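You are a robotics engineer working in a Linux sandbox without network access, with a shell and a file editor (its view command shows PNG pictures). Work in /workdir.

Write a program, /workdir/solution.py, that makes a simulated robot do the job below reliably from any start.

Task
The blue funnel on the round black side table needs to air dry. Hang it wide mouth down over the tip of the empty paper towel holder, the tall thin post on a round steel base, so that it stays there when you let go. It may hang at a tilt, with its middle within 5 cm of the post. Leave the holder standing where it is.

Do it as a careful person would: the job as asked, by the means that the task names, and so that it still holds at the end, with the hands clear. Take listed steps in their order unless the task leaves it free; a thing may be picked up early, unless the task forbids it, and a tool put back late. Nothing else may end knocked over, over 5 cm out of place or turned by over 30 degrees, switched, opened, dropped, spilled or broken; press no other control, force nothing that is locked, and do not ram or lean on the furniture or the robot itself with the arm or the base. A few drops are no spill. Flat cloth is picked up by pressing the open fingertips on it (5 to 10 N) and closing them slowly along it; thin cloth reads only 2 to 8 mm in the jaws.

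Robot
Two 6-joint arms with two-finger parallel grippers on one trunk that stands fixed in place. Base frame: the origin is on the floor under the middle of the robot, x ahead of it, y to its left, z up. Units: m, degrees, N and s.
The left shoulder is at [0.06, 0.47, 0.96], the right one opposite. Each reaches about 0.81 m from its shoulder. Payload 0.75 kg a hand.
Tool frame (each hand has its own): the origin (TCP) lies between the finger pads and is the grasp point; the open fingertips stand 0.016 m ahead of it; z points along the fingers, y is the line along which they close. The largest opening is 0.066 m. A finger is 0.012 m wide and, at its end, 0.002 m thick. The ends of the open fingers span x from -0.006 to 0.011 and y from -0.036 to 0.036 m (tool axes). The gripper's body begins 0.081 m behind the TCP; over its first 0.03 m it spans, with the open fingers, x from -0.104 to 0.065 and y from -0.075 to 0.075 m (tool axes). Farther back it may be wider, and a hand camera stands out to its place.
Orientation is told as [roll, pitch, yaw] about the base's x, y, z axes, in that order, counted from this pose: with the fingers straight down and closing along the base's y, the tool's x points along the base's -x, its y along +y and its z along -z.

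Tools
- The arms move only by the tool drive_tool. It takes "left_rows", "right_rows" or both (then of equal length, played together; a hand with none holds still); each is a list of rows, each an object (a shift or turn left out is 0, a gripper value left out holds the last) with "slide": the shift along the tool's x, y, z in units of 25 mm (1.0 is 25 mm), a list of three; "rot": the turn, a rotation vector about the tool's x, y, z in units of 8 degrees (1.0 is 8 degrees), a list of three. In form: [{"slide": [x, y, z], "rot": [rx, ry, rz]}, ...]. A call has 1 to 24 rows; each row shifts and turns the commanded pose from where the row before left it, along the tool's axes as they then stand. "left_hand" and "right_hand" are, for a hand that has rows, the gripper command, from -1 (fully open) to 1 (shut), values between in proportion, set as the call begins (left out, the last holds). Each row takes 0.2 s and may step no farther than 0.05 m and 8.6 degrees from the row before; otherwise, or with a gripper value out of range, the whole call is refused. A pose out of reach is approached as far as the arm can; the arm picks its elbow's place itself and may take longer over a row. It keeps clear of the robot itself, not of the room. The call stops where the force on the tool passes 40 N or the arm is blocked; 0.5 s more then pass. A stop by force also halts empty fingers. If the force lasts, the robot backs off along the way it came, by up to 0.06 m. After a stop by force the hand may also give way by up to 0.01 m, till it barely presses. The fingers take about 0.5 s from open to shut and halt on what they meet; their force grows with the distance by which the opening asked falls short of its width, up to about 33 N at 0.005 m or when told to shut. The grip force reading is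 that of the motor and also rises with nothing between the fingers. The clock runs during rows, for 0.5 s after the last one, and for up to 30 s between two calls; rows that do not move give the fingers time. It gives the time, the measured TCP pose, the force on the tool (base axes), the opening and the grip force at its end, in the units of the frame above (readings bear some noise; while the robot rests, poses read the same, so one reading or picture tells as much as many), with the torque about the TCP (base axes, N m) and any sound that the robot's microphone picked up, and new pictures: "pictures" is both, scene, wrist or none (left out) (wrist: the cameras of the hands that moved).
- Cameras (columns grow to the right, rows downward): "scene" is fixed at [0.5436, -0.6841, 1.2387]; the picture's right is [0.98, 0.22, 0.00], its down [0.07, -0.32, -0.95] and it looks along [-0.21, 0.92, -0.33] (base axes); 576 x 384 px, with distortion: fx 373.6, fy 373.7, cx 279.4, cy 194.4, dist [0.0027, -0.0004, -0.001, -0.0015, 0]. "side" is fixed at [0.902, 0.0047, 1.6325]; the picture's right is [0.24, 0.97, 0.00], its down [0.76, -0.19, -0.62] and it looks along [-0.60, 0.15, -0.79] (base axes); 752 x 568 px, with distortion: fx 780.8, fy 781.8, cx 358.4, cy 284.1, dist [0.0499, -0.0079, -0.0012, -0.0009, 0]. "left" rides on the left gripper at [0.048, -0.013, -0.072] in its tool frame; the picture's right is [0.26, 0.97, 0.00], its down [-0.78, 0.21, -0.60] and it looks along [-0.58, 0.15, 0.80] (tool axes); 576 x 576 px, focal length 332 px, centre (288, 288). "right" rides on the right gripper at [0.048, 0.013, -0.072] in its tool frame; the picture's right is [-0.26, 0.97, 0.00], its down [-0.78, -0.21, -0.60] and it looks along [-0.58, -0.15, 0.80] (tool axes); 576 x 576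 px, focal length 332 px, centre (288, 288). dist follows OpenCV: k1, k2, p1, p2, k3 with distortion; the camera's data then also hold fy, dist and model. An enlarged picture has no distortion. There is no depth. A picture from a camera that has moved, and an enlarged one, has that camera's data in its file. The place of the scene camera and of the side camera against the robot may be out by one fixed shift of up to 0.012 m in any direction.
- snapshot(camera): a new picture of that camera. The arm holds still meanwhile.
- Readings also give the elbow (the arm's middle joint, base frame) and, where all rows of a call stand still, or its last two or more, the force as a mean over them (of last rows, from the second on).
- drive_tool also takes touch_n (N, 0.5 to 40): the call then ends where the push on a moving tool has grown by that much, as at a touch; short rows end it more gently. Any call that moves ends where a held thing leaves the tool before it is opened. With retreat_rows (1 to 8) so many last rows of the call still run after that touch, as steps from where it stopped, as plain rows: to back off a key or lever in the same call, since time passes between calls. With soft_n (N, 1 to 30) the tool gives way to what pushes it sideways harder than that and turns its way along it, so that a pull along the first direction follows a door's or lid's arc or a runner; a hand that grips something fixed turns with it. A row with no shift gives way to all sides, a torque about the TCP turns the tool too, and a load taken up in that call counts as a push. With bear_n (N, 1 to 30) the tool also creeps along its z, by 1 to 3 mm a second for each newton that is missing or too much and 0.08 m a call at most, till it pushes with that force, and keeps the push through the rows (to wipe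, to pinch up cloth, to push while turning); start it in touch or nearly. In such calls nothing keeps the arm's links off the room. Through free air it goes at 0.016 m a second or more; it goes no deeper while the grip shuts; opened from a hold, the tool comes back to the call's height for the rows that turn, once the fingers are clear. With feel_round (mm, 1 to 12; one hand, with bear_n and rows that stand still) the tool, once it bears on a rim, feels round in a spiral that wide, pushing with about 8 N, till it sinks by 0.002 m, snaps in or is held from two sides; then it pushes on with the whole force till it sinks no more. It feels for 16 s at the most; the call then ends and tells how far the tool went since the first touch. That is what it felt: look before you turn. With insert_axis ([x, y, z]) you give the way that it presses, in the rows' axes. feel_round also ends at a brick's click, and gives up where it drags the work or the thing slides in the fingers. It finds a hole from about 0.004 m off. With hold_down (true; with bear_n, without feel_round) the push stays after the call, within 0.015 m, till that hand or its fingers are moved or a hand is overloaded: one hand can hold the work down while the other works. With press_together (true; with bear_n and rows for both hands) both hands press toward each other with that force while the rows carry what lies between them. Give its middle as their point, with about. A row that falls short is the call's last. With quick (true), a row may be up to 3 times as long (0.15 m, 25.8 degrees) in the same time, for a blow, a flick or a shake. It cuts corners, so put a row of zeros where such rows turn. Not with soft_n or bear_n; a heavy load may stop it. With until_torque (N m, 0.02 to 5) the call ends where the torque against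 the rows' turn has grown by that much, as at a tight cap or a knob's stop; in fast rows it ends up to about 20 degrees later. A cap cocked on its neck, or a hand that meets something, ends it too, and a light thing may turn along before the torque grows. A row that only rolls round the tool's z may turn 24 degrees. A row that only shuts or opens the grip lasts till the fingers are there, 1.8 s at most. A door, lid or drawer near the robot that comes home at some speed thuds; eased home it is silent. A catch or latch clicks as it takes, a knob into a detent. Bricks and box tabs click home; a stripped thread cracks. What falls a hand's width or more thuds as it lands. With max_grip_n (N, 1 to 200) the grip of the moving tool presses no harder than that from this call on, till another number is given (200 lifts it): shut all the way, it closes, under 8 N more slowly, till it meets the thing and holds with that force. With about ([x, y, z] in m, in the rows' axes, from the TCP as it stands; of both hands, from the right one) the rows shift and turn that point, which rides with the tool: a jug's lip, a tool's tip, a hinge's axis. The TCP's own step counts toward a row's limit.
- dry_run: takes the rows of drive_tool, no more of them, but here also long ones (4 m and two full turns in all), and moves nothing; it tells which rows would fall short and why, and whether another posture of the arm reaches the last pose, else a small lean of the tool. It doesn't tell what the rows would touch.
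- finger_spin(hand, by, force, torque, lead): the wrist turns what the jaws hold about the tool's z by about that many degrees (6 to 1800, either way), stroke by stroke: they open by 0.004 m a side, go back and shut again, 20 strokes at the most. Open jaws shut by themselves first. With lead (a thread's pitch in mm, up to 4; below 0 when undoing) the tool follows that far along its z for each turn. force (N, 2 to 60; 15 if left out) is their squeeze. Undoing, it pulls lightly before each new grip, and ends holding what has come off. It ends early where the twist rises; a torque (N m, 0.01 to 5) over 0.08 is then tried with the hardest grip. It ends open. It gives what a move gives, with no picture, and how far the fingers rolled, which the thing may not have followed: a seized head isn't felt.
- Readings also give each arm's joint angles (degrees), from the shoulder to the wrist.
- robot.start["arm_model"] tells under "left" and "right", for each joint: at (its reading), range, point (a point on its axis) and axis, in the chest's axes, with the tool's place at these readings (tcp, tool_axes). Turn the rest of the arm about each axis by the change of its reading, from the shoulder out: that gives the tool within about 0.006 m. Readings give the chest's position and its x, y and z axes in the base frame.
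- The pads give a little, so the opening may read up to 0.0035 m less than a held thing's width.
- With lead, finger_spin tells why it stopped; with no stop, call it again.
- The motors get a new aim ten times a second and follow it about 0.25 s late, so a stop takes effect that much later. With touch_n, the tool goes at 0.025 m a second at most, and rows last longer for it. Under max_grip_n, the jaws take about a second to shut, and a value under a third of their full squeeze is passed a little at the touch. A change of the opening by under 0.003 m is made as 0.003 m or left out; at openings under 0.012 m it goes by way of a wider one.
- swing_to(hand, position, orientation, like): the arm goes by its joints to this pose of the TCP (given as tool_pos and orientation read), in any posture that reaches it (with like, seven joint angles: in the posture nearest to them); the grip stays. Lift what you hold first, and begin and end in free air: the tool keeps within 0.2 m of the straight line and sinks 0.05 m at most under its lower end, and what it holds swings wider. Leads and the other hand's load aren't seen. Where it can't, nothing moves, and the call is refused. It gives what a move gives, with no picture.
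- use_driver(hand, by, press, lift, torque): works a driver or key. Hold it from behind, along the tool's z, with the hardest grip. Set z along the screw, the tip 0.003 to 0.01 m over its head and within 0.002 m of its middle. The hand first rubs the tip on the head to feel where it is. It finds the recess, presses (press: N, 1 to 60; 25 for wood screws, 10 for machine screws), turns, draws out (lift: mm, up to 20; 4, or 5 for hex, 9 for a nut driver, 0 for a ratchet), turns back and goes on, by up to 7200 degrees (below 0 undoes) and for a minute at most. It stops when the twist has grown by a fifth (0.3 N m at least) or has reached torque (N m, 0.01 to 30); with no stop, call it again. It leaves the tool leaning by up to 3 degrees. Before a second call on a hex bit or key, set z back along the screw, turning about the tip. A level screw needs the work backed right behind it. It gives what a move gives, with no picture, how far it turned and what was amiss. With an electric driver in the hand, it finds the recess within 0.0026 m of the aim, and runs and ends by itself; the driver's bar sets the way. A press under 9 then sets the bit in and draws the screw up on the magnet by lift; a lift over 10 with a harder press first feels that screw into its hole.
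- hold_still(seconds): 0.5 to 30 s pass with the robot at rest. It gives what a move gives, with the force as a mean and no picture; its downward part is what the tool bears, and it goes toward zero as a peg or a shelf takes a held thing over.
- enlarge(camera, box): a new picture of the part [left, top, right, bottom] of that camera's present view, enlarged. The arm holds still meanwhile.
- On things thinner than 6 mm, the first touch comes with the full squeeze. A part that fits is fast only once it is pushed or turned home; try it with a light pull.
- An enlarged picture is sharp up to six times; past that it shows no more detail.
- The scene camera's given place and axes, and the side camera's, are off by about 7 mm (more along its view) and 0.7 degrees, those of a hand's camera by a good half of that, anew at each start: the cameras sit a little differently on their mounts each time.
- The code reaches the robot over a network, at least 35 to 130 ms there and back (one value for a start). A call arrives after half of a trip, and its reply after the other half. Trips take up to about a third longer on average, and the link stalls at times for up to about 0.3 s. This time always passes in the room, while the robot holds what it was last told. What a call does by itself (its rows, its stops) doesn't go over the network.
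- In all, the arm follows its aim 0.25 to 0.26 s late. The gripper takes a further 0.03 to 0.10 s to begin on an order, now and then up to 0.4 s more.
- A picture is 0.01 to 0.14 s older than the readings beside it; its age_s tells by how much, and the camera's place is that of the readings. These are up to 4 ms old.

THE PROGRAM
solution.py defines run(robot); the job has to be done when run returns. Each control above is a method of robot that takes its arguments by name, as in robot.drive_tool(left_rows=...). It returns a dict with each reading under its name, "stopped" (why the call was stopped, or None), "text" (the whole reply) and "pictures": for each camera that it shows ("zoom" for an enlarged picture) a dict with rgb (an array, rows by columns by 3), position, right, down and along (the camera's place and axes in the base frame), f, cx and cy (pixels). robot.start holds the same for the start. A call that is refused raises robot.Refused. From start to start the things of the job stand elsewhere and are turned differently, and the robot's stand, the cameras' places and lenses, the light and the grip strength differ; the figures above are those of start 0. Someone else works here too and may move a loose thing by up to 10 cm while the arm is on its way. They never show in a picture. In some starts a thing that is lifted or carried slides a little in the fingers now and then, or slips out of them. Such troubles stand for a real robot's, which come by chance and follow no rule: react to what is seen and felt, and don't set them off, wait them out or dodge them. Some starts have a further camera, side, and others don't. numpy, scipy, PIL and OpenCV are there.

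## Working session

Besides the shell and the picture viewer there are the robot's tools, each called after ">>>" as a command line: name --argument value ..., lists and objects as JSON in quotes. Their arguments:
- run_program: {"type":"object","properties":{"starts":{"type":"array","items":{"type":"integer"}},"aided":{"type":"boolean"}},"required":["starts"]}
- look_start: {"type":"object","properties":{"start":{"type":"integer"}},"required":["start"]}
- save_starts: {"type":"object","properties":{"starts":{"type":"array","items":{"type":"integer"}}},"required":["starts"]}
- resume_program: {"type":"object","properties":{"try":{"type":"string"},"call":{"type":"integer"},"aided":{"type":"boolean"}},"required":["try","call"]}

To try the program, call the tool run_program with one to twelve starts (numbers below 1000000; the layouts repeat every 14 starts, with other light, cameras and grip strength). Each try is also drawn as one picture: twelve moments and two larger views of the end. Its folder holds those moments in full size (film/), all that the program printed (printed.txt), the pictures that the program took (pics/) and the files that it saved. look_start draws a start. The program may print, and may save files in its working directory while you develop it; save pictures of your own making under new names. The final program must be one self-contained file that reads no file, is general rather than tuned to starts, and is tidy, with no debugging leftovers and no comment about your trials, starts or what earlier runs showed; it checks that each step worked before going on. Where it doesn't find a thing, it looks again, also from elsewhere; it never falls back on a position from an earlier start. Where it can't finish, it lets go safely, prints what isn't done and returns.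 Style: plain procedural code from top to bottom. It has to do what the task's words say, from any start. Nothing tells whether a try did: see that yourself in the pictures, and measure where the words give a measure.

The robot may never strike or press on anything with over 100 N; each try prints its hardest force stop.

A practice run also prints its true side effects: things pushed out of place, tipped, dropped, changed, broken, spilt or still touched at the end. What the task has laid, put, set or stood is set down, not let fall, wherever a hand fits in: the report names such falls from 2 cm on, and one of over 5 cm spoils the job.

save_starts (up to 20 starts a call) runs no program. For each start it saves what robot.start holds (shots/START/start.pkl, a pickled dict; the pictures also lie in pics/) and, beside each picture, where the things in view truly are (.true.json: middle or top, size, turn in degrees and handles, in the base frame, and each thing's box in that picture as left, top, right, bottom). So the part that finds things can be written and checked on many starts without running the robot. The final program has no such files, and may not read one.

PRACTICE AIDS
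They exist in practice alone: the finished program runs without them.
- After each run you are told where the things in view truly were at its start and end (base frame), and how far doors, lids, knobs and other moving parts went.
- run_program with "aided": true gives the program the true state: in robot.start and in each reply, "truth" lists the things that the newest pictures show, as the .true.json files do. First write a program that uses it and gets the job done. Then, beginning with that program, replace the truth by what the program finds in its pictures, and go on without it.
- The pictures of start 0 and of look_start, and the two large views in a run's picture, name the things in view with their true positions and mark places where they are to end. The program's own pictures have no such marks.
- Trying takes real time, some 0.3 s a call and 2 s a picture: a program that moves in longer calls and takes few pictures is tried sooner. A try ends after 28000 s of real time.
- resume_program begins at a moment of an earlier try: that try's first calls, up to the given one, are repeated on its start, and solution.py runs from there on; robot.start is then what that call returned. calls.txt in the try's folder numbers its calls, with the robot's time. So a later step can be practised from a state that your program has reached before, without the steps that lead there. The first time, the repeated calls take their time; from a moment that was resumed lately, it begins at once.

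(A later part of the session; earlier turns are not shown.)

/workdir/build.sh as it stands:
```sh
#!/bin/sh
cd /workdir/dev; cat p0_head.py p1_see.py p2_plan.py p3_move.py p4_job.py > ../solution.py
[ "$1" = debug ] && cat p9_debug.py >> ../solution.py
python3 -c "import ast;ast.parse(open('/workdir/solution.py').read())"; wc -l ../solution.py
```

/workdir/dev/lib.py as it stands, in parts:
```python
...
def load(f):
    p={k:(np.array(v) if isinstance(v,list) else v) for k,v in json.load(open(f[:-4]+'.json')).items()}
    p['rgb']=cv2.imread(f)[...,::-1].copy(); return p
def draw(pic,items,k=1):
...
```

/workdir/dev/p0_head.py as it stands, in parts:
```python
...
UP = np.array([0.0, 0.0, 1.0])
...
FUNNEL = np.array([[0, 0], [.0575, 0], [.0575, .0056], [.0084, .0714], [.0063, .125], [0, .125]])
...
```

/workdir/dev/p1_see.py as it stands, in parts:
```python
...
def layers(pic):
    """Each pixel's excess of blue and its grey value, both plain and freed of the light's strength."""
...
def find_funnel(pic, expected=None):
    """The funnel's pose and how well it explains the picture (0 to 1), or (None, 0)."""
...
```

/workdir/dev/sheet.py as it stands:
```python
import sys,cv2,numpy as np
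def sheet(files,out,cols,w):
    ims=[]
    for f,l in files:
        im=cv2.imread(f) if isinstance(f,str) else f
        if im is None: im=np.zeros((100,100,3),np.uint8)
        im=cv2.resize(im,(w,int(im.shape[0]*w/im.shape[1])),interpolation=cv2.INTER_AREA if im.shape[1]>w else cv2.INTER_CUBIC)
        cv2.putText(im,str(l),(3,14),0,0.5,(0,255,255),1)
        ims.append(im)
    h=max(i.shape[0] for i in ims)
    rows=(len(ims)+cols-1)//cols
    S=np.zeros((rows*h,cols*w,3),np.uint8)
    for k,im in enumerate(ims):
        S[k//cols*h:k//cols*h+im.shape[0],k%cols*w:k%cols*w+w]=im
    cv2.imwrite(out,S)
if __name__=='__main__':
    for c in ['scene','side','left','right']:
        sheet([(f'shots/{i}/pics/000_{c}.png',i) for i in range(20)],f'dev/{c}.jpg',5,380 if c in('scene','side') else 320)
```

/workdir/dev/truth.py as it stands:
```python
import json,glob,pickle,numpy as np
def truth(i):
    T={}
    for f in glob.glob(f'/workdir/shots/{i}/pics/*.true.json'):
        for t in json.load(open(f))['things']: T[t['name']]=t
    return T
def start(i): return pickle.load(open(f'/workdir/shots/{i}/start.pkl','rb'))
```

```bash
cd /workdir && cut -c1-220 runs/015_start11/log.txt
```

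```text
  funnel 0.97 [ 0.6818 -0.1679  0.6097] tilt 2.7
  holder 0.81 [0.5158 0.0974 0.5991] tilt 2.4
   t24.0 l 1 rows  at [0.2873, 0.2684, 1.1571] q [40, -14, 0, 87, 2, 98, -7] F 5 w 0.066 
  funnel 0.97 [ 0.7016 -0.2138  0.5978] tilt 2.8
  holder 0.84 [0.5462 0.0892 0.5943] tilt 1.6
   t25.6 r 1 rows  at [0.2575, -0.2626, 1.1716] q [40, -22, 0, 93, 8, 91, -21] F 10 w 0.066 
  funnel 0.95 [ 0.6828 -0.1673  0.6117] tilt 2.4
  holder 0.79 [0.5186 0.0999 0.6006] tilt 2.2
PLAN right 55 0 0.104 (array([ 0.6962, -0.1959,  0.5974]), array([0., 0., 1.])) [0.5324 0.0946 0.5974]
  holder 0.84 [0.5478 0.0877 0.5939] tilt 1.6
   t31.7 r 20 rows  at [0.6212, -0.2216, 0.7779] q [24, 53, 0, 61, 1, 47, 0] F 21 w 0.066 
  funnel 0.95 [ 0.6913 -0.2062  0.6046] tilt 2.4 grip in tool [-36.9 -17.6  97.9] axis [-0.29 -0.01 -0.96]
  holder 0.82 [0.5464 0.0891 0.5939] tilt 1.7
   t34.9 r 9 rows  at [0.642, -0.2316, 0.7531] q [22, 52, 0, 88, -2, -16, 3] F 5 w 0.066 
  funnel 0.88 [ 0.6951 -0.22    0.6088] tilt 1.1 grip in tool [ 12.6 -10.4  71.4] axis [-0.81  0.02 -0.59]
   t35.9 r 2 rows  at [0.6604, -0.2353, 0.7348] q [21, 57, 0, 82, -9, -14, 7] F 18 w 0.066 
  funnel 0.94 [ 0.6936 -0.219   0.6087] tilt 0.3 grip in tool [ 7.1  1.5 48.5] axis [-0.82  0.   -0.57]
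   t37.0 r 2 rows  at [0.6816, -0.2276, 0.7223] q [21, 62, 0, 73, -13, -10, 11] F 20 w 0.066 
  funnel 0.98 [ 0.6923 -0.2178  0.6078] tilt 0.2 grip in tool [11.   3.8 23.5] axis [-0.82 -0.   -0.57]
   t38.0 r 2 rows  at [0.6928, -0.2186, 0.711] q [21, 66, 0, 67, -13, -8, 12] F 21 w 0.066 
  funnel 0.99 [ 0.6898 -0.2177  0.6077] tilt 1.4 grip in tool [8.3 1.8 5.4] axis [-0.83 -0.01 -0.56]
   t39.5 r 3 rows {'right_hand': 0.3} at [0.693, -0.2179, 0.7106] q [21, 66, 0, 67, -13, -8, 12] F 20 w 0.0234 
   t40.9 r 3 rows {'right_hand': 1} at [0.6933, -0.2178, 0.7108] q [21, 66, 0, 67, -13, -7, 12] F 20 w 0.0125 
   t42.4 r 5 rows  at [0.6875, -0.22, 0.7393] q [21, 60, 0, 71, -20, -4, 19] F 21 w 0.0125 
  funnel 0.93 [ 0.6835 -0.2215  0.6364] tilt 2.2 grip in tool [ 9.1 -1.3  5.2] axis [-0.82 -0.01 -0.57]
  LOAD h 102.5 [-0.82 -0.01 -0.57]
   t51.1 r 37 rows  at [0.5081, 0.0712, 1.1311] q [51, 36, 0, 46, -3, 32, 1] F 28 w 0.0123 
  funnel 0.97 [0.5202 0.0871 1.0296] tilt 11.9 grip in tool [ 9.4 -0.6  4.8] axis [-0.81 -0.06 -0.58]
  LOAD h 102.4 [-0.81 -0.06 -0.58]
   t53.3 l 7 rows  at [0.3143, 0.2243, 1.0093] q [46, -17, 0, 122, -5, 47, 10] F 14 w 0.066 
  holder 0.87 [0.545  0.0901 0.5972] tilt 2.5
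  measured (array([0.5318, 0.0759, 0.5966]), array([0.0202, 0.0369, 0.9991]))
  funnel 0.71 [0.5276 0.0938 1.0175] tilt 10.7 grip in tool [-265.4   15.6   31.3] axis [-0.47 -0.18 -0.86]
  funnel 0.70 [0.5257 0.095  1.0176] tilt 10.5 grip in tool [-263.7   15.6   30.3] axis [-0.48 -0.18 -0.86]
WATCH depth,beside [-67.6  17.4] tilt 12.9 rel [-22.4  -8.  129.1]
   t58.3 r 5 rows  at [0.5182, 0.0668, 1.0803] q [50, 36, 0, 54, -1, 25, -2] F 23 w 0.0123 
   t59.5 r 3 rows  at [0.5188, 0.0637, 1.0875] q [49, 35, 0, 55, 0, 24, -3] F 28 w 0.0123 
   t60.4 r 2 rows  at [0.519, 0.0601, 1.0949] q [49, 34, 0, 55, -1, 25, -2] F 12 w 0.012 
  funnel 0.69 [0.5336 0.0755 0.9779] tilt 6.9 grip in tool [-260.8   10.7   73.8] axis [-0.47 -0.12 -0.87]
  funnel 0.76 [0.5325 0.0764 0.9789] tilt 7.3 grip in tool [-259.7   10.3   72.1] axis [-0.47 -0.13 -0.88]
WATCH depth,beside [-31.1  10.4] tilt 9.6 rel [-13.7 -21.6  90.6]
   t62.5 r 2 rows  at [0.5168, 0.0637, 1.1296] q [50, 34, 0, 50, -2, 28, -1] F 14 w 0.012 
   t63.8 r 4 rows  at [0.5219, 0.07, 1.103] q [50, 37, 0, 49, -2, 27, -1] F 27 w 0.012 
   t64.6 r 1 rows  at [0.5231, 0.07, 1.103] q [50, 37, 0, 49, -1, 28, -1] F 25 w 0.012 
  funnel 0.71 [0.5375 0.0871 0.9857] tilt 7.5 grip in tool [-261.6   21.3   65.1] axis [-0.48 -0.13 -0.87]
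  funnel 0.71 [0.5372 0.0876 0.986 ] tilt 7.8 grip in tool [-260.9   21.1   64.4] axis [-0.47 -0.13 -0.87]
WATCH depth,beside [-36.6   2.9] tilt 10.2 rel [ -9.1 -11.4  98.1]
   t68.5 r 6 rows  at [0.5271, 0.0741, 1.0608] q [50, 39, 0, 54, -1, 21, -1] F 7 w 0.012 
   t69.3 r 1 rows  at [0.5274, 0.0742, 1.0576] q [50, 39, 0, 54, -1, 20, -1] F 6 w 0.012 
  funnel 0.79 [0.5379 0.0917 0.9404] tilt 7.6 grip in tool [-238.2   25.8  103.8] axis [-0.48 -0.13 -0.87]
  funnel 0.72 [0.5388 0.0914 0.9403] tilt 7.8 grip in tool [-238.5   25.9  104.1] axis [-0.47 -0.13 -0.87]
WATCH depth,beside [9.1 1.8] tilt 10.2 rel [-6.7 -6.  52.7]
   t72.3 r 4 rows  at [0.5311, 0.077, 1.0285] q [49, 41, 0, 57, -1, 16, -1] F 7 w 0.012 
  funnel 0.79 [0.5413 0.0937 0.9117] tilt 8.1 grip in tool [-224.5   28.8  129.1] axis [-0.46 -0.14 -0.88]
  funnel 0.76 [0.5409 0.0941 0.9115] tilt 8.0 grip in tool [-224.8   29.   129.6] axis [-0.47 -0.14 -0.87]
WATCH depth,beside [38.1  1.8] tilt 10.4 rel [-4.  -2.4 24. ]
   t73.7 r 3 rows  at [0.5342, 0.0783, 1.0116] q [49, 42, 0, 57, 0, 14, -2] F 6 w 0.012 
  funnel 0.78 [0.5428 0.095  0.8947] tilt 7.9 grip in tool [-216.1   31.1  145.8] axis [-0.47 -0.14 -0.87]
  funnel 0.76 [0.5427 0.0952 0.8945] tilt 7.8 grip in tool [-216.5   31.3  146.3] axis [-0.48 -0.13 -0.87]
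WATCH depth,beside [55.3  0.9] tilt 10.2 rel [-1.6 -0.7  7. ]
   t75.7 r 3 rows {'right_hand': 0.4} at [0.5346, 0.0778, 1.0115] q [49, 42, 0, 57, 0, 14, -2] F 4 w 0.02 
   t77.3 r 3 rows {'right_hand': -1} at [0.5344, 0.0779, 1.0115] q [49, 42, 0, 57, 0, 14, -2] F 5 w 0.066 
   t80.0 r 11 rows  at [0.4772, 0.0123, 1.0655] q [49, 21, 0, 81, 0, 13, -2] F 22 w 0.066 
  funnel 0.93 [0.5442 0.0874 0.8893] tilt 5.0 grip in tool [-215.   32.  152.] axis [-0.44 -0.07 -0.9 ]
  funnel 0.87 [0.5397 0.0906 0.8905] tilt 4.0 grip in tool [-214.4   32.   150.1] axis [-0.48 -0.07 -0.88]
WATCH depth,beside [58.7  2.4] tilt 6.3 rel [-2.2 -1.6  3.5]
Done: the funnel hangs on the post.
```

```bash
cd /workdir && ./build.sh && (echo "MODES=['over']"; cat dev/p8_test.py dev/p9_debug.py) >> solution.py && python3 -c "import ast;ast.parse(open('solution.py').read())"
```

```text
1053 ../solution.py
```

>>> run_program --starts '[14,16,18,20,22,27]' --aided true

```text
start 14: the program ran to its end; ended at 420 s after 364 calls; force stops 0; side effects: funnel on the floor; picture: runs/016_start14/film.png
truly, at the start (base frame, m): funnel middle [0.357, -0.023, 0.662], turned -159.0 degrees; paper towel holder middle [0.625, 0.167, 0.776], turned -107.0 degrees
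truly, at the end (base frame, m): funnel middle [0.672, 0.237, 0.025], turned 112.0 degrees; paper towel holder middle [0.625, 0.167, 0.776], turned -107.0 degrees
TEST mode over | Trouble: test. | Trouble: the funnel is nowhere to be seen. | Trouble: the funnel is nowhere to be seen. | Trouble: the funnel is nowhere to be seen. | Trouble: the funnel is nowhere to be seen. | Trouble: the funnel is nowhere to be seen. | Trouble: the funnel is nowhere to be seen. | Not done: the funnel does not hang on the post.

start 16: the program ran to its end; ended at 71 s after 46 calls; force stops 0; side effects: funnel was dropped, not set down; picture: runs/016_start16/film.png
truly, at the start (base frame, m): funnel middle [0.309, 0.195, 0.662], turned -143.0 degrees; paper towel holder middle [0.55, 0.071, 0.776], turned 59.0 degrees
truly, at the end (base frame, m): funnel middle [0.554, 0.059, 0.954], turned -106.0 degrees; paper towel holder middle [0.55, 0.071, 0.776], turned 59.0 degrees
Trouble: the funnel isn't where it was. | TEST mode over | Trouble: test. | Done: the funnel hangs on the post.

start 18: the program ran to its end; ended at 48 s after 34 calls; force stops 0; side effects: funnel was dropped, not set down; picture: runs/016_start18/film.png
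truly, at the start (base frame, m): funnel middle [0.398, 0.186, 0.662], turned 112.0 degrees; paper towel holder middle [0.565, 0.012, 0.776], turned 38.0 degrees
truly, at the end (base frame, m): funnel middle [0.568, 0.027, 0.952], turned 130.0 degrees; paper towel holder middle [0.565, 0.012, 0.776], turned 38.0 degrees
TEST mode over | Trouble: test. | Done: the funnel hangs on the post.

start 20: the program ran to its end; ended at 136 s after 123 calls; force stops 0; side effects: none; picture: runs/016_start20/film.png
truly, at the start (base frame, m): funnel middle [0.41, -0.19, 0.662], turned 1.0 degrees; paper towel holder middle [0.338, 0.002, 0.776], turned 149.0 degrees
truly, at the end (base frame, m): funnel middle [0.299, -0.065, 0.677], turned 20.0 degrees; paper towel holder middle [0.338, 0.002, 0.776], turned 149.0 degrees; round side table middle [0.447, -0.15, 0.3], turned 90.0 degrees
TEST mode over | Trouble: test. | Trouble: the things keep moving. | Trouble: the things keep moving. | Trouble: the things keep moving. | Trouble: the things keep moving. | Trouble: the things keep moving. | Trouble: the things keep moving. | Not done: the funnel does not hang on the post.

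start 22: the program ran to its end; ended at 121 s after 110 calls; force stops 0; side effects: none; picture: runs/016_start22/film.png
truly, at the start (base frame, m): funnel middle [0.364, 0.073, 0.662], turned -148.0 degrees; paper towel holder middle [0.699, 0.1, 0.776], turned -161.0 degrees
truly, at the end (base frame, m): funnel middle [0.71, 0.101, 0.955], turned 13.0 degrees; paper towel holder middle [0.699, 0.1, 0.776], turned -161.0 degrees
TEST mode over | Trouble: test. | Looking again from elsewhere: the free hand's camera doesn't make out the funnel. | Done: the funnel hangs on the post.

start 27: the program ran to its end; ended at 47 s after 33 calls; force stops 0; side effects: funnel was dropped, not set down; picture: runs/016_start27/film.png
truly, at the start (base frame, m): funnel middle [0.599, -0.24, 0.662], turned 73.0 degrees; paper towel holder middle [0.425, 0.024, 0.776], turned 102.0 degrees
truly, at the end (base frame, m): funnel middle [0.406, 0.027, 0.951], turned 100.0 degrees; paper towel holder middle [0.425, 0.024, 0.776], turned 102.0 degrees
TEST mode over | Trouble: test. | Done: the funnel hangs on the post.
```

```bash
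cd /workdir && sed -n '/Trouble: test/,$p' runs/016_start20/log.txt | cut -c1-200 | head -50;  sed -n '/Trouble: test/,$p' runs/016_start22/log.txt | cut -c1-200 | head -90
```

```text
Trouble: test.
   t36.1 r 3 rows {'right_hand': -1} at [0.3328, -0.0087, 1.1143] q [60, 6, 0, 83, -1, 44, 1] F 5 w 0.0659 
   t38.8 r 11 rows  at [0.2996, -0.0617, 1.2087] q [60, -2, 0, 75, -1, 63, 0] F 8 w 0.0659 
   t39.8 l 2 rows  at [0.2344, 0.2865, 1.1599] q [39, -22, 0, 93, 9, 102, -37] F 14 w 0.0659 
  funnel 0.97 [ 0.2775 -0.0669  0.6173] tilt 12.9
  holder 0.88 [ 0.3281 -0.0058  0.5962] tilt 1.0
   t42.8 r 9 rows  at [0.2391, -0.2854, 1.165] q [38, -21, 0, 92, 10, 102, -38] F 14 w 0.0659 
  funnel 0.92 [ 0.3127 -0.0806  0.6312] tilt 6.6
  holder none
PLAN right 45 45 0.092 (array([ 0.2861, -0.0609,  0.6   ]), array([0., 0., 1.])) [ 0.3347 -0.0002  0.6   ]
  holder 0.85 [ 0.3284 -0.0054  0.5965] tilt 1.0
   t47.6 r 16 rows  at [0.2964, -0.1226, 0.7895] q [51, 27, 0, 110, 17, 38, -68] F 13 w 0.0659 
  funnel 0.92 [ 0.2999 -0.0616  0.6192] tilt 15.6 grip in tool [-24.2  -1.   88.2] axis [-0.05  0.21 -0.98]
PLAN right 50 30 0.092 (array([ 0.2999, -0.0616,  0.6001]), array([0., 0., 1.])) [ 0.3348 -0.      0.6001]
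  holder 0.86 [ 0.3271 -0.      0.5971] tilt 1.3
   t50.1 r 3 rows  at [0.299, -0.1289, 0.7744] q [50, 27, 0, 114, 20, 29, -57] F 13 w 0.0659 
  funnel 0.95 [ 0.2961 -0.0604  0.6192] tilt 15.6 grip in tool [-29.8  16.8  76.5] axis [-0.04  0.17 -0.99]
PLAN right 50 30 0.092 (array([ 0.2961, -0.0604,  0.6004]), array([0., 0., 1.])) [0.3342 0.0026 0.6004]
  holder 0.84 [ 0.3281 -0.0044  0.5969] tilt 1.1
   t52.0 r 1 rows  at [0.2976, -0.1297, 0.7803] q [50, 26, 0, 115, 21, 29, -56] F 17 w 0.0659 
  funnel 0.94 [ 0.2961 -0.0606  0.6193] tilt 15.6 grip in tool [-28.2  16.2  82.1] axis [-0.05  0.16 -0.99]
PLAN right 50 30 0.092 (array([ 0.2961, -0.0606,  0.6003]), array([0., 0., 1.])) [0.3347 0.0004 0.6003]
  holder 0.82 [ 0.3293 -0.0092  0.5964] tilt 0.9
   t53.9 r 1 rows  at [0.2959, -0.1294, 0.7851] q [50, 24, 0, 116, 21, 28, -57] F 16 w 0.0659 
  funnel 0.93 [ 0.2963 -0.0606  0.6195] tilt 15.6 grip in tool [-25.1  15.2  87. ] axis [-0.06  0.15 -0.99]
Trouble: the things keep moving.
   t54.8 l 1 rows  at [0.2367, 0.2857, 1.1604] q [39, -21, 0, 93, 9, 102, -37] F 7 w 0.0659 
  funnel 0.94 [ 0.2777 -0.068   0.6164] tilt 12.4
  holder 0.84 [ 0.3288 -0.0056  0.5962] tilt 1.1
   t59.5 r 16 rows  at [0.2355, -0.2875, 1.1572] q [39, -22, 0, 94, 10, 102, -38] F 9 w 0.0659 
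  funnel 0.93 [ 0.3133 -0.0805  0.6308] tilt 6.8
  holder none
PLAN right 45 45 0.092 (array([ 0.2873, -0.0617,  0.6   ]), array([0., 0., 1.])) [ 0.3351 -0.0001  0.6   ]
  holder 0.84 [ 0.3286 -0.0069  0.5966] tilt 1.0
   t64.4 r 16 rows  at [0.3057, -0.1191, 0.799] q [50, 26, 0, 108, 15, 39, -67] F 14 w 0.0659 
  funnel 0.95 [ 0.3003 -0.0616  0.6196] tilt 15.4 grip in tool [-22.1  11.2  96.7] axis [-0.05  0.19 -0.98]
PLAN right 50 30 0.092 (array([ 0.3003, -0.0616,  0.6002]), array([0., 0., 1.])) [ 0.335  -0.0008  0.6002]
  holder 0.80 [ 0.3283 -0.0041  0.5968] tilt 1.1
   t66.6 r 3 rows  at [0.3014, -0.1268, 0.7806] q [50, 26, 0, 114, 20, 30, -57] F 10 w 0.0659 
  funnel 0.98 [ 0.2964 -0.0606  0.6195] tilt 15.6 grip in tool [-25.7  19.2  82. ] axis [-0.04  0.16 -0.99]
PLAN right 50 30 0.092 (array([ 0.2964, -0.0606,  0.6003]), array([0., 0., 1.])) [0.3348 0.0006 0.6003]
  holder 0.85 [ 0.3279 -0.0027  0.5967] tilt 1.1
   t68.4 r 1 rows  at [0.2957, -0.1321, 0.7751] q [50, 26, 0, 116, 22, 28, -58] F 17 w 0.0659 
  funnel 0.95 [ 0.2962 -0.0606  0.6194] tilt 15.6 grip in tool [-31.8  13.8  77.9] axis [-0.04  0.17 -0.98]
PLAN right 50 30 0.092 (array([ 0.2962, -0.0606,  0.6002]), array([0., 0., 1.])) [0.3346 0.0013 0.6002]
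  holder 0.84 [ 0.327  -0.0013  0.5969] tilt 1.1
   t70.2 r 1 rows  at [0.2958, -0.1295, 0.7825] q [51, 25, 0, 116, 20, 28, -56] F 12 w 0.0659 
  funnel 0.97 [ 0.2963 -0.0605  0.6198] tilt 15.6 grip in tool [-27.   14.4  84.1] axis [-0.05  0.15 -0.99]
Trouble: the things keep moving.
   t71.1 l 1 rows  at [0.2379, 0.2859, 1.1565] q [39, -21, 0, 93, 9, 102, -37] F 10 w 0.0659 
Trouble: test.
   t36.6 l 3 rows {'left_hand': -1} at [0.6582, 0.119, 1.1157] q [30, 36, 0, 44, 1, 40, -1] F 9 w 0.0656 
   t39.4 l 11 rows  at [0.5915, 0.1591, 1.1876] q [30, 19, 0, 58, 1, 45, -1] F 27 w 0.0656 
   t42.1 l 11 rows  at [0.3066, 0.2601, 1.1761] q [42, -15, 0, 85, -2, 92, 8] F 16 w 0.0656 
  funnel 0.97 [0.5269 0.1949 0.6769] tilt 117.5
  holder 0.86 [0.6821 0.0836 0.5976] tilt 4.4
   t43.8 r 1 rows  at [0.283, -0.2463, 1.1706] q [43, -20, 0, 92, 4, 85, -6] F 8 w 0.066 
  funnel 0.97 [0.4986 0.2262 0.6751] tilt 114.3
  holder 0.89 [0.6823 0.1144 0.6001] tilt 2.2
PLAN left 95 32 0.092 (array([0.482 , 0.2154, 0.6584]), array([-0.4067,  0.8171, -0.4085])) [0.6822 0.099  0.5989]
  holder none
   t51.7 l 26 rows  at [0.4435, 0.2945, 0.7968] q [14, 23, 0, 122, 62, 27, 74] F 6 w 0.0656 
  funnel 0.99 [0.5083 0.2327 0.6569] tilt 112.1 grip in tool [-93.8 -30.5 147.3] axis [-0.99 -0.01 -0.17]
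PLAN left 95 38 0.092 (array([0.5083, 0.2327, 0.6569]), array([-0.3847,  0.8428, -0.3764])) [0.6822 0.099  0.5989]
  holder 0.91 [0.6829 0.1149 0.6   ] tilt 2.2
   t53.5 l 2 rows  at [0.4638, 0.3184, 0.7869] q [10, 27, 0, 116, 52, 30, 81] F 14 w 0.0656 
  funnel 1.00 [0.5085 0.2308 0.6545] tilt 111.4 grip in tool [-70.   -5.3 150.8] axis [-0.99 -0.02 -0.13]
  holder 0.91 [0.6817 0.1139 0.5989] tilt 2.3
   t55.4 l 4 rows  at [0.465, 0.3313, 0.6879] q [13, 42, 0, 109, 38, 23, 93] F 14 w 0.0656 
  funnel 1.00 [0.5033 0.2224 0.6568] tilt 113.7 grip in tool [ 9.1  8.5 73.2] axis [-0.99 -0.01  0.11]
   t56.7 l 3 rows  at [0.4642, 0.3106, 0.6597] q [16, 48, 0, 106, 41, 21, 92] F 14 w 0.0656 
  funnel 1.00 [0.5009 0.2205 0.6559] tilt 113.1 grip in tool [ 0.2  2.  41.1] axis [-0.99 -0.01  0.11]
   t57.8 l 2 rows  at [0.4658, 0.3026, 0.635] q [17, 52, 0, 104, 44, 18, 89] F 16 w 0.0656 
  funnel 1.00 [0.4994 0.2196 0.6572] tilt 113.4 grip in tool [ 0.7  2.7 14.7] axis [-0.99 -0.    0.11]
   t58.7 l 1 rows  at [0.4664, 0.2964, 0.6213] q [18, 54, 0, 102, 48, 17, 86] F 14 w 0.0656 
  funnel 0.99 [0.4984 0.2199 0.6572] tilt 113.2 grip in tool [-1.7  1.3 -1.1] axis [-0.99  0.01  0.1 ]
   t60.3 l 3 rows {'left_hand': 0.3} at [0.4671, 0.296, 0.6208] q [18, 54, 0, 102, 48, 17, 86] F 11 w 0.0231 
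   t61.6 l 3 rows {'left_hand': 1} at [0.4675, 0.2958, 0.6209] q [18, 54, 0, 102, 48, 17, 85] F 11 w 0.0146 
   t63.2 l 5 rows  at [0.4626, 0.2977, 0.6608] q [18, 48, 0, 105, 38, 20, 96] F 17 w 0.0146 
  funnel 0.99 [0.4972 0.2223 0.6926] tilt 111.3 grip in tool [-3.1 -2.7 -0.1] axis [-1.   -0.01  0.09]
  LOAD h 88.9 [-1.   -0.01  0.09]
   t77.7 l 62 rows  at [0.6809, 0.1035, 1.1137] q [30, 37, 0, 65, 0, -17, 0] F 24 w 0.0146 
  funnel 0.97 [0.6829 0.1015 1.0251] tilt 0.4 grip in tool [-3.3 -1.   1.9] axis [-1.   -0.    0.08]
  LOAD h 88.6 [-1.   -0.    0.08]
   t80.6 r 11 rows  at [0.4698, -0.0485, 1.0167] q [46, 28, 0, 64, -2, 60, 4] F 21 w 0.066 
  holder 0.90 [0.6878 0.1126 0.601 ] tilt 2.3
  measured (array([0.7051, 0.114 , 0.614 ]), array([-0.04  , -0.0036,  0.9992]))
  funnel 0.85 [0.6866 0.1258 1.0289] tilt 1.4 grip in tool [-295.5  -20.4   40.9] axis [-0.49 -0.02 -0.87]
  funnel 0.66 [0.6837 0.1237 1.0288] tilt 1.6 grip in tool [-292.7  -20.1   39.5] axis [-0.5  -0.02 -0.87]
WATCH depth,beside [-61.9  14.1] tilt 3.9 rel [ -0.5  11.5 124.6] true [ -3.7   8.8 123.5] tilt 4 ERR [3.2 2.7 1.1]
   t83.9 l 4 rows  at [0.6789, 0.0925, 1.0943] q [32, 41, 0, 66, 2, -26, -4] F 8 w 0.0146 
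   t84.7 l 1 rows  at [0.6793, 0.0908, 1.0862] q [32, 41, 0, 66, 1, -26, -4] F 7 w 0.0146 
  funnel 0.83 [0.6924 0.1127 0.9994] tilt 2.3 grip in tool [-271.1  -30.3   63.9] axis [-0.46  0.02 -0.89]
  funnel 0.64 [0.689  0.1105 0.9995] tilt 1.8 grip in tool [-268.3  -30.1   62.1] axis [-0.46  0.02 -0.89]
WATCH depth,beside [-32.9   2.3] tilt 0.5 rel [-0.  -2.1 95.4] true [-2.7 -3.2 94.5] tilt 0 ERR [2.7 1.2 0.9]
   t87.7 l 6 rows  at [0.6802, 0.0891, 1.0468] q [32, 45, 0, 68, 0, -31, -3] F 8 w 0.0146 
   t88.5 l 1 rows  at [0.6807, 0.0924, 1.0434] q [31, 45, 0, 68, 0, -32, -2] F 8 w 0.0146 
  funnel 0.79 [0.696 0.115 0.956] tilt 2.1 grip in tool [-253.6  -30.8  104.1] axis [-0.46  0.02 -0.89]
  funnel 0.41 [0.6921 0.1127 0.957 ] tilt 2.1 grip in tool [-249.6  -30.5  100.8] axis [-0.46  0.02 -0.89]
Looking again from elsewhere: the free hand's camera doesn't make out the funnel.
   t91.4 l 6 rows  at [0.6865, 0.0919, 1.0744] q [31, 42, 0, 65, 1, -22, -3] F 10 w 0.0146 
   t92.8 l 4 rows  at [0.6796, 0.0931, 1.1153] q [31, 39, 0, 64, -1, -22, -2] F 8 w 0.0146 
   t93.6 l 1 rows  at [0.6822, 0.0966, 1.1099] q [31, 39, 0, 64, 0, -18, 0] F 25 w 0.0146 
  funnel 0.97 [0.6866 0.0941 1.0217] tilt 1.4 grip in tool [-3.8 -0.9  2.5] axis [-1.    0.    0.08]
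  LOAD h 88.0 [-1.    0.    0.08]
   t95.3 r 5 rows  at [0.5372, -0.1082, 1.0152] q [32, 33, 0, 56, 16, 66, -32] F 26 w 0.066 
  holder 0.87 [0.6878 0.1071 0.6007] tilt 2.4
  measured (array([0.7068, 0.1071, 0.6103]), array([-0.0417,  0.0002,  0.9991]))
  funnel 0.75 [0.6863 0.1149 1.0193] tilt 1.6 grip in tool [-282.4  -24.9   46.9] axis [-0.51 -0.01 -0.86]
  funnel 0.55 [0.6841 0.1114 1.0194] tilt 1.8 grip in tool [-279.2  -24.6   45.1] axis [-0.51 -0.   -0.86]
WATCH depth,beside [-56.3  10. ] tilt 4.0 rel [ -1.4   5.2 119.1] true [ -1.7   3.8 118.5] tilt 4 ERR [0.3 1.5 0.6]
   t98.5 l 3 rows  at [0.6778, 0.098, 1.1212] q [31, 39, 0, 65, 0, -25, -3] F 8 w 0.0146 
   t100.1 l 5 rows  at [0.6826, 0.0926, 1.0843] q [31, 42, 0, 66, -1, -26, -2] F 10 w 0.0146 
   t101.0 l 1 rows  at [0.6824, 0.0919, 1.0825] q [31, 42, 0, 66, 0, -25, -3] F 23 w 0.0146 
  funnel 0.74 [0.6931 0.1105 0.992 ] tilt 2.1 grip in tool [-263.   -29.3   69.8] axis [-0.47  0.04 -0.88]
  funnel 0.53 [0.6926 0.1099 0.9924] tilt 2.4 grip in tool [-262.   -29.    68.8] axis [-0.46  0.04 -0.89]
WATCH depth,beside [-29.3   3.6] tilt 1.1 rel [ 2.   1.5 91.9] true [ 0.3 -1.2 91.5] tilt 1 ERR [1.7 2.7 0.4]
   t103.8 l 5 rows  at [0.6811, 0.0866, 1.0502] q [32, 45, 0, 67, 1, -30, -4] F 8 w 0.0146 
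   t104.8 l 2 rows  at [0.6791, 0.0875, 1.0413] q [32, 45, 0, 68, 1, -31, -4] F 7 w 0.0146 
   t105.5 l 1 rows  at [0.6797, 0.0881, 1.0391] q [32, 45, 0, 68, 1, -30, -4] F 3 w 0.0146 
  funnel 0.71 [0.6927 0.1093 0.9464] tilt 1.4 grip in tool [-240.3  -31.6  108.2] axis [-0.47  0.02 -0.88]
  funnel 0.48 [0.6897 0.1048 0.9479] tilt 1.8 grip in tool [-235.9  -30.7  103.9] axis [-0.47  0.03 -0.88]
WATCH depth,beside [14.9  3.9] tilt 1.5 rel [-1.9 -3.6 47.6] true [-2.7 -5.2 47.5] tilt 2 ERR [0.8 1.6 0.1]
   t108.5 l 3 rows  at [0.6831, 0.091, 1.019] q [31, 47, 0, 68, 0, -32, -3] F 5 w 0.0146 
   t109.3 l 1 rows  at [0.6827, 0.0913, 1.017] q [31, 47, 0, 69, 0, -33, -3] F 8 w 0.0146 
  funnel 0.71 [0.6953 0.1104 0.9247] tilt 1.3 grip in tool [-232.4  -33.3  126.9] axis [-0.47  0.02 -0.88]
  funnel 0.56 [0.6937 0.1085 0.9256] tilt 1.9 grip in tool [-229.9  -32.6  124.5] axis [-0.46  0.03 -0.89]
WATCH depth,beside [37.4  0.8] tilt 1.6 rel [ 1.  -0.  25.1] true [ 0.3 -2.2 25.5] tilt 2 ERR [ 0.8  2.2 -0.4]
   t112.1 l 3 rows  at [0.6816, 0.0923, 0.9986] q [31, 49, 0, 69, 0, -36, -3] F 7 w 0.0146 
  funnel 0.81 [0.6944 0.1107 0.9058] tilt 1.1 grip in tool [-222.5  -32.9  144.2] axis [-0.48  0.02 -0.88]
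  funnel 0.58 [0.6933 0.1098 0.9063] tilt 1.1 grip in tool [-221.5  -32.4  143.1] axis [-0.48  0.02 -0.88]
WATCH depth,beside [56.7  1.9] tilt 1.8 rel [0.6 1.8 5.8] true [-0.7 -1.2  7.5] tilt 2 ERR [ 1.4  3.1 -1.7]
   t114.4 l 3 rows {'left_hand': 0.4} at [0.6815, 0.0926, 0.9966] q [31, 49, 0, 70, 0, -36, -3] F 6 w 0.0197 
   t116.0 l 3 rows {'left_hand': -1} at [0.6814, 0.0925, 0.9961] q [31, 49, 0, 70, 0, -36, -3] F 5 w 0.066 
   t118.3 l 9 rows  at [0.5989, 0.1437, 1.0027] q [31, 32, 0, 100, -1, -47, -3] F 18 w 0.066 
  funnel 0.93 [0.6932 0.11   0.902 ] tilt 1.7 grip in tool [-221.7  -35.4  146.5] axis [-0.49 -0.02 -0.87]
  funnel 0.74 [0.6927 0.1095 0.9026] tilt 1.7 grip in tool [-220.6  -35.2  145.2] axis [-0.48 -0.01 -0.88]
WATCH depth,beside [60.4  2.2] tilt 3.8 rel [2. 1. 2.] true [ 1.3 -1.2  2.5] tilt 4 ERR [ 0.8  2.2 -0.5]
Done: the funnel hangs on the post.
```

View /workdir/runs/016_start20/film.png

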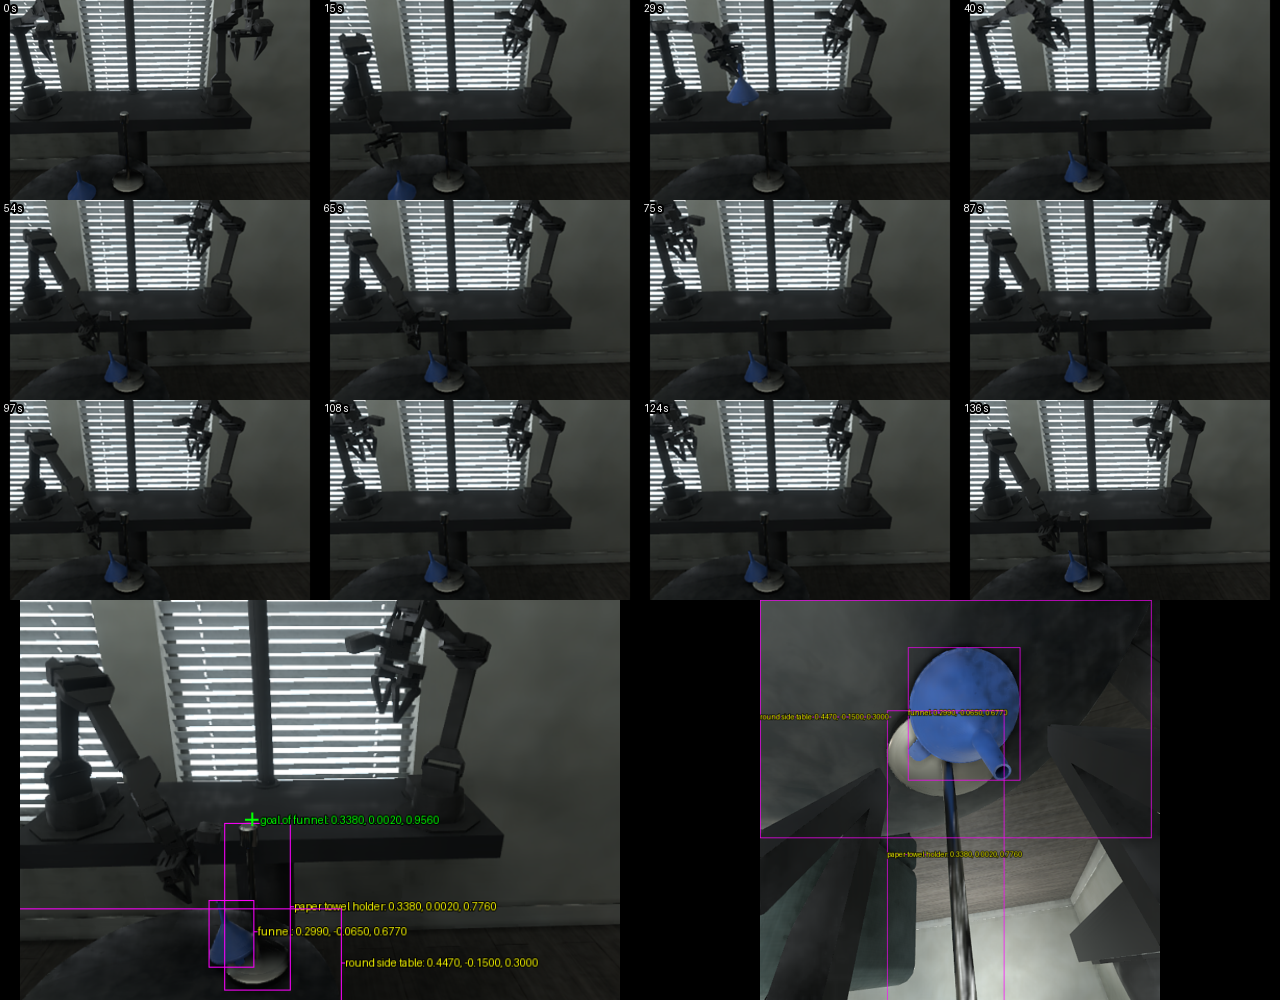

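```bash
cd /workdir && python3 - <<'EOF'
import glob,re,numpy as np
W=[];H=[];C=[];D=[]
for f in sorted(glob.glob('runs/01[1-6]_start*/log.txt')):
    L=open(f).read().split('\n')
    ws=[]
    for i,l in enumerate(L):
        if l.startswith('WATCH'):
            ws.append((float(L[i-2].split()[1]),float(L[i-1].split()[1])))
        if l.startswith('  measured'): H.append((float(L[i-1].split()[1]),f))
    if ws: W.append((min(w[0] for w in ws),min(w[1] for w in ws),f[5:-8]))
    w=[l for l in L if l.startswith('WATCH')]
    if len(w)>=2:
        d=re.search(r'\[\s*(-?[\d.]+)\s+(-?[\d.]+)',w[-2]); D.append((float(d[1]),float(d[2]),f[5:-8]))
print(sorted(W,key=lambda w:w[1])[:12]); print(sorted(W)[:8]); print(sorted(H)[:8]); print(sorted(D)[:6],sorted(D)[-6:]); print(sorted(D,key=lambda d:-d[1])[:5])
EOF
grep -h -E "^(Trouble|Looking|The )" runs/01[0-2]_start*/log.txt | sort | uniq -c
```

```text
[(0.71, 0.48, '016_start22'), (0.69, 0.54, '012_start64'), (0.67, 0.58, '011_start52'), (0.52, 0.58, '012_start68'), (0.69, 0.58, '012_start73'), (0.76, 0.59, '013_start10'), (0.72, 0.6, '012_start66'), (0.74, 0.6, '013_start2'), (0.69, 0.63, '011_start55'), (0.71, 0.64, '013_start12'), (0.7, 0.66, '012_start74'), (0.7, 0.67, '012_start72')]
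[(0.52, 0.58, '012_start68'), (0.6, 0.67, '013_start6'), (0.67, 0.58, '011_start52'), (0.67, 0.73, '011_start54'), (0.69, 0.54, '012_start64'), (0.69, 0.58, '012_start73'), (0.69, 0.63, '011_start55'), (0.69, 0.69, '012_start70')]
[(0.81, 'runs/013_start2/log.txt'), (0.82, 'runs/013_start12/log.txt'), (0.83, 'runs/011_start61/log.txt'), (0.83, 'runs/012_start71/log.txt'), (0.83, 'runs/013_start0/log.txt'), (0.84, 'runs/011_start56/log.txt'), (0.84, 'runs/011_start58/log.txt'), (0.84, 'runs/012_start70/log.txt')]
[(52.7, 1.5, '012_start67'), (54.0, 0.3, '012_start69'), (54.0, 2.5, '013_start12'), (54.1, 1.2, '011_start52'), (54.6, 0.7, '011_start49'), (54.6, 0.8, '013_start5')] [(57.3, 1.1, '012_start65'), (57.5, 0.7, '011_start60'), (57.8, 1.6, '011_start59'), (58.3, 1.0, '012_start66'), (59.0, 0.8, '011_start56'), (59.1, 1.1, '013_start8')]
[(54.7, 3.0, '012_start70'), (54.6, 2.9, '013_start0'), (54.0, 2.5, '013_start12'), (54.7, 1.9, '011_start61'), (56.7, 1.9, '016_start22')]
      1 Looking again from elsewhere: the free hand's camera doesn't make out the funnel.
     11 Trouble: the funnel isn't where it was.
      3 Trouble: the funnel isn't where the hand can take it as planned.
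      1 Trouble: the funnel slipped out of the fingers.
```

```bash
cd /workdir && ls runs/016_start22/pics | grep zoom | grep png; grep -n -E "enlarge" runs/016_start22/calls.txt; grep -n -B3 -A3 "Looking" runs/01[0-2]_start*/log.txt | cut -c1-200; cat dev/lib.py
```

```text
071_zoom.png
072_zoom.png
074_zoom.png
079_zoom.png
085_zoom.png
093_zoom.png
094_zoom.png
096_zoom.png
103_zoom.png
110_zoom.png
116_zoom.png
120_zoom.png
129_zoom.png
58:58 81.0 s enlarge
59:59 81.1 s enlarge
61:61 81.8 s enlarge
66:66 85.0 s enlarge
71:71 88.7 s enlarge
78:78 95.8 s enlarge
79:79 95.9 s enlarge
81:81 96.5 s enlarge
87:87 101.2 s enlarge
93:93 106.4 s enlarge
98:98 110.1 s enlarge
102:102 112.3 s enlarge
109:109 121.1 s enlarge
runs/010_start45/log.txt-39-   t43.8 l 1 rows  at [0.4892, 0.1542, 1.0831] q [36, 6, 0, 90, 2, 37, 0] F 6 w 0.0151 
runs/010_start45/log.txt-40-  funnel 0.66 [0.4919 0.1564 1.0152] tilt 3.3 grip in tool [-273.9  -34.9   50.5] axis [-0.44 -0.03 -0.9 ]
runs/010_start45/log.txt-41-  funnel 0.50 [0.4898 0.1538 1.0153] tilt 3.7 grip in tool [-270.6  -34.9   48.6] axis [-0.43 -0.03 -0.9 ]
runs/010_start45/log.txt:42:Looking again from elsewhere: the free hand's camera doesn't make out the funnel.
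runs/010_start45/log.txt-43-   t46.8 l 4 rows  at [0.4889, 0.1547, 1.1103] q [36, 6, 0, 85, 2, 44, 0] F 14 w 0.0151 
runs/010_start45/log.txt-44-   t47.6 l 1 rows  at [0.4904, 0.1547, 1.1183] q [36, 6, 0, 84, 2, 44, 1] F 13 w 0.0151 
runs/010_start45/log.txt-45-   t48.5 l 1 rows  at [0.4851, 0.1445, 1.1204] q [37, 6, 0, 84, 1, 44, 2] F 4 w 0.0151 
import sys,time,glob,json; sys.path.insert(0,'/workdir/dev')
from truth import *
from sheet import sheet
exec(''.join(open(f'/workdir/dev/{n}.py').read() for n in('p0_head','p1_see','p2_plan')))
np.set_printoptions(precision=4,suppress=True,linewidth=200)
def things(i):
    T=truth(i); f=np.array(T['funnel']['centre']); y=np.radians(T['funnel']['yaw']); f-=.01*np.array([np.cos(y),np.sin(y),0]); f[2]=.6
    h=np.array(T['paper towel holder']['centre']); h[2]=.6
    return (f,UP),(h,UP)
def load(f):
    p={k:(np.array(v) if isinstance(v,list) else v) for k,v in json.load(open(f[:-4]+'.json')).items()}
    p['rgb']=cv2.imread(f)[...,::-1].copy(); return p
def draw(pic,items,k=1):
    im=(255*(pic['rgb'][...,::-1]/255)**.7).astype(np.uint8).copy()
    im=cv2.resize(im,None,fx=k,fy=k,interpolation=cv2.INTER_CUBIC)
    for shape,pose in items:
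        if pose is None: continue
        for q in (project(pic,outline(shape,pose,pic['position'])[0])+.5)*k-.5:
            if abs(q).max()<5000: cv2.circle(im,tuple(int(round(v)) for v in q),1 if k>1 else 0,(0,0,255) if shape is HOLDER else (0,255,255),-1)
    return im
```

```bash
cd /workdir/dev && export OMP_NUM_THREADS=1 && python3 - <<'EOF'
from lib import *
ims=[]
for f,g in (('016_start22/pics/085_zoom',(np.array([0.696,0.115,0.956]),UP)),('016_start22/pics/110_zoom',(np.array([0.6927,0.1093,0.9464]),UP))):
    p=load(f'../runs/{f}.png'); pose,s=find_funnel(p,g); print(pose,s,p['f'],p['rgb'].shape)
    ims.append(draw(p,[(FUNNEL,pose)]))
    ims.append(np.repeat((np.clip(layers(p)['blue']/0.6,0,1)*255).astype(np.uint8)[...,None],3,2))
h=min(i.shape[0] for i in ims)
cv2.imwrite('a.jpg',np.vstack([np.hstack([cv2.resize(i,(640,640)) for i in ims[:2]]),np.hstack([cv2.resize(i,(640,640)) for i in ims[2:]])]))
EOF
```

```text
(array([0.692 , 0.1127, 0.957 ]), array([-0.0357, -0.0081,  0.9993])) 0.40688821393752833 1150.8 (576, 576, 3)
(array([0.6897, 0.1048, 0.9479]), array([-0.0237, -0.0197,  0.9995])) 0.47472126597242875 1137.1 (576, 576, 3)
```

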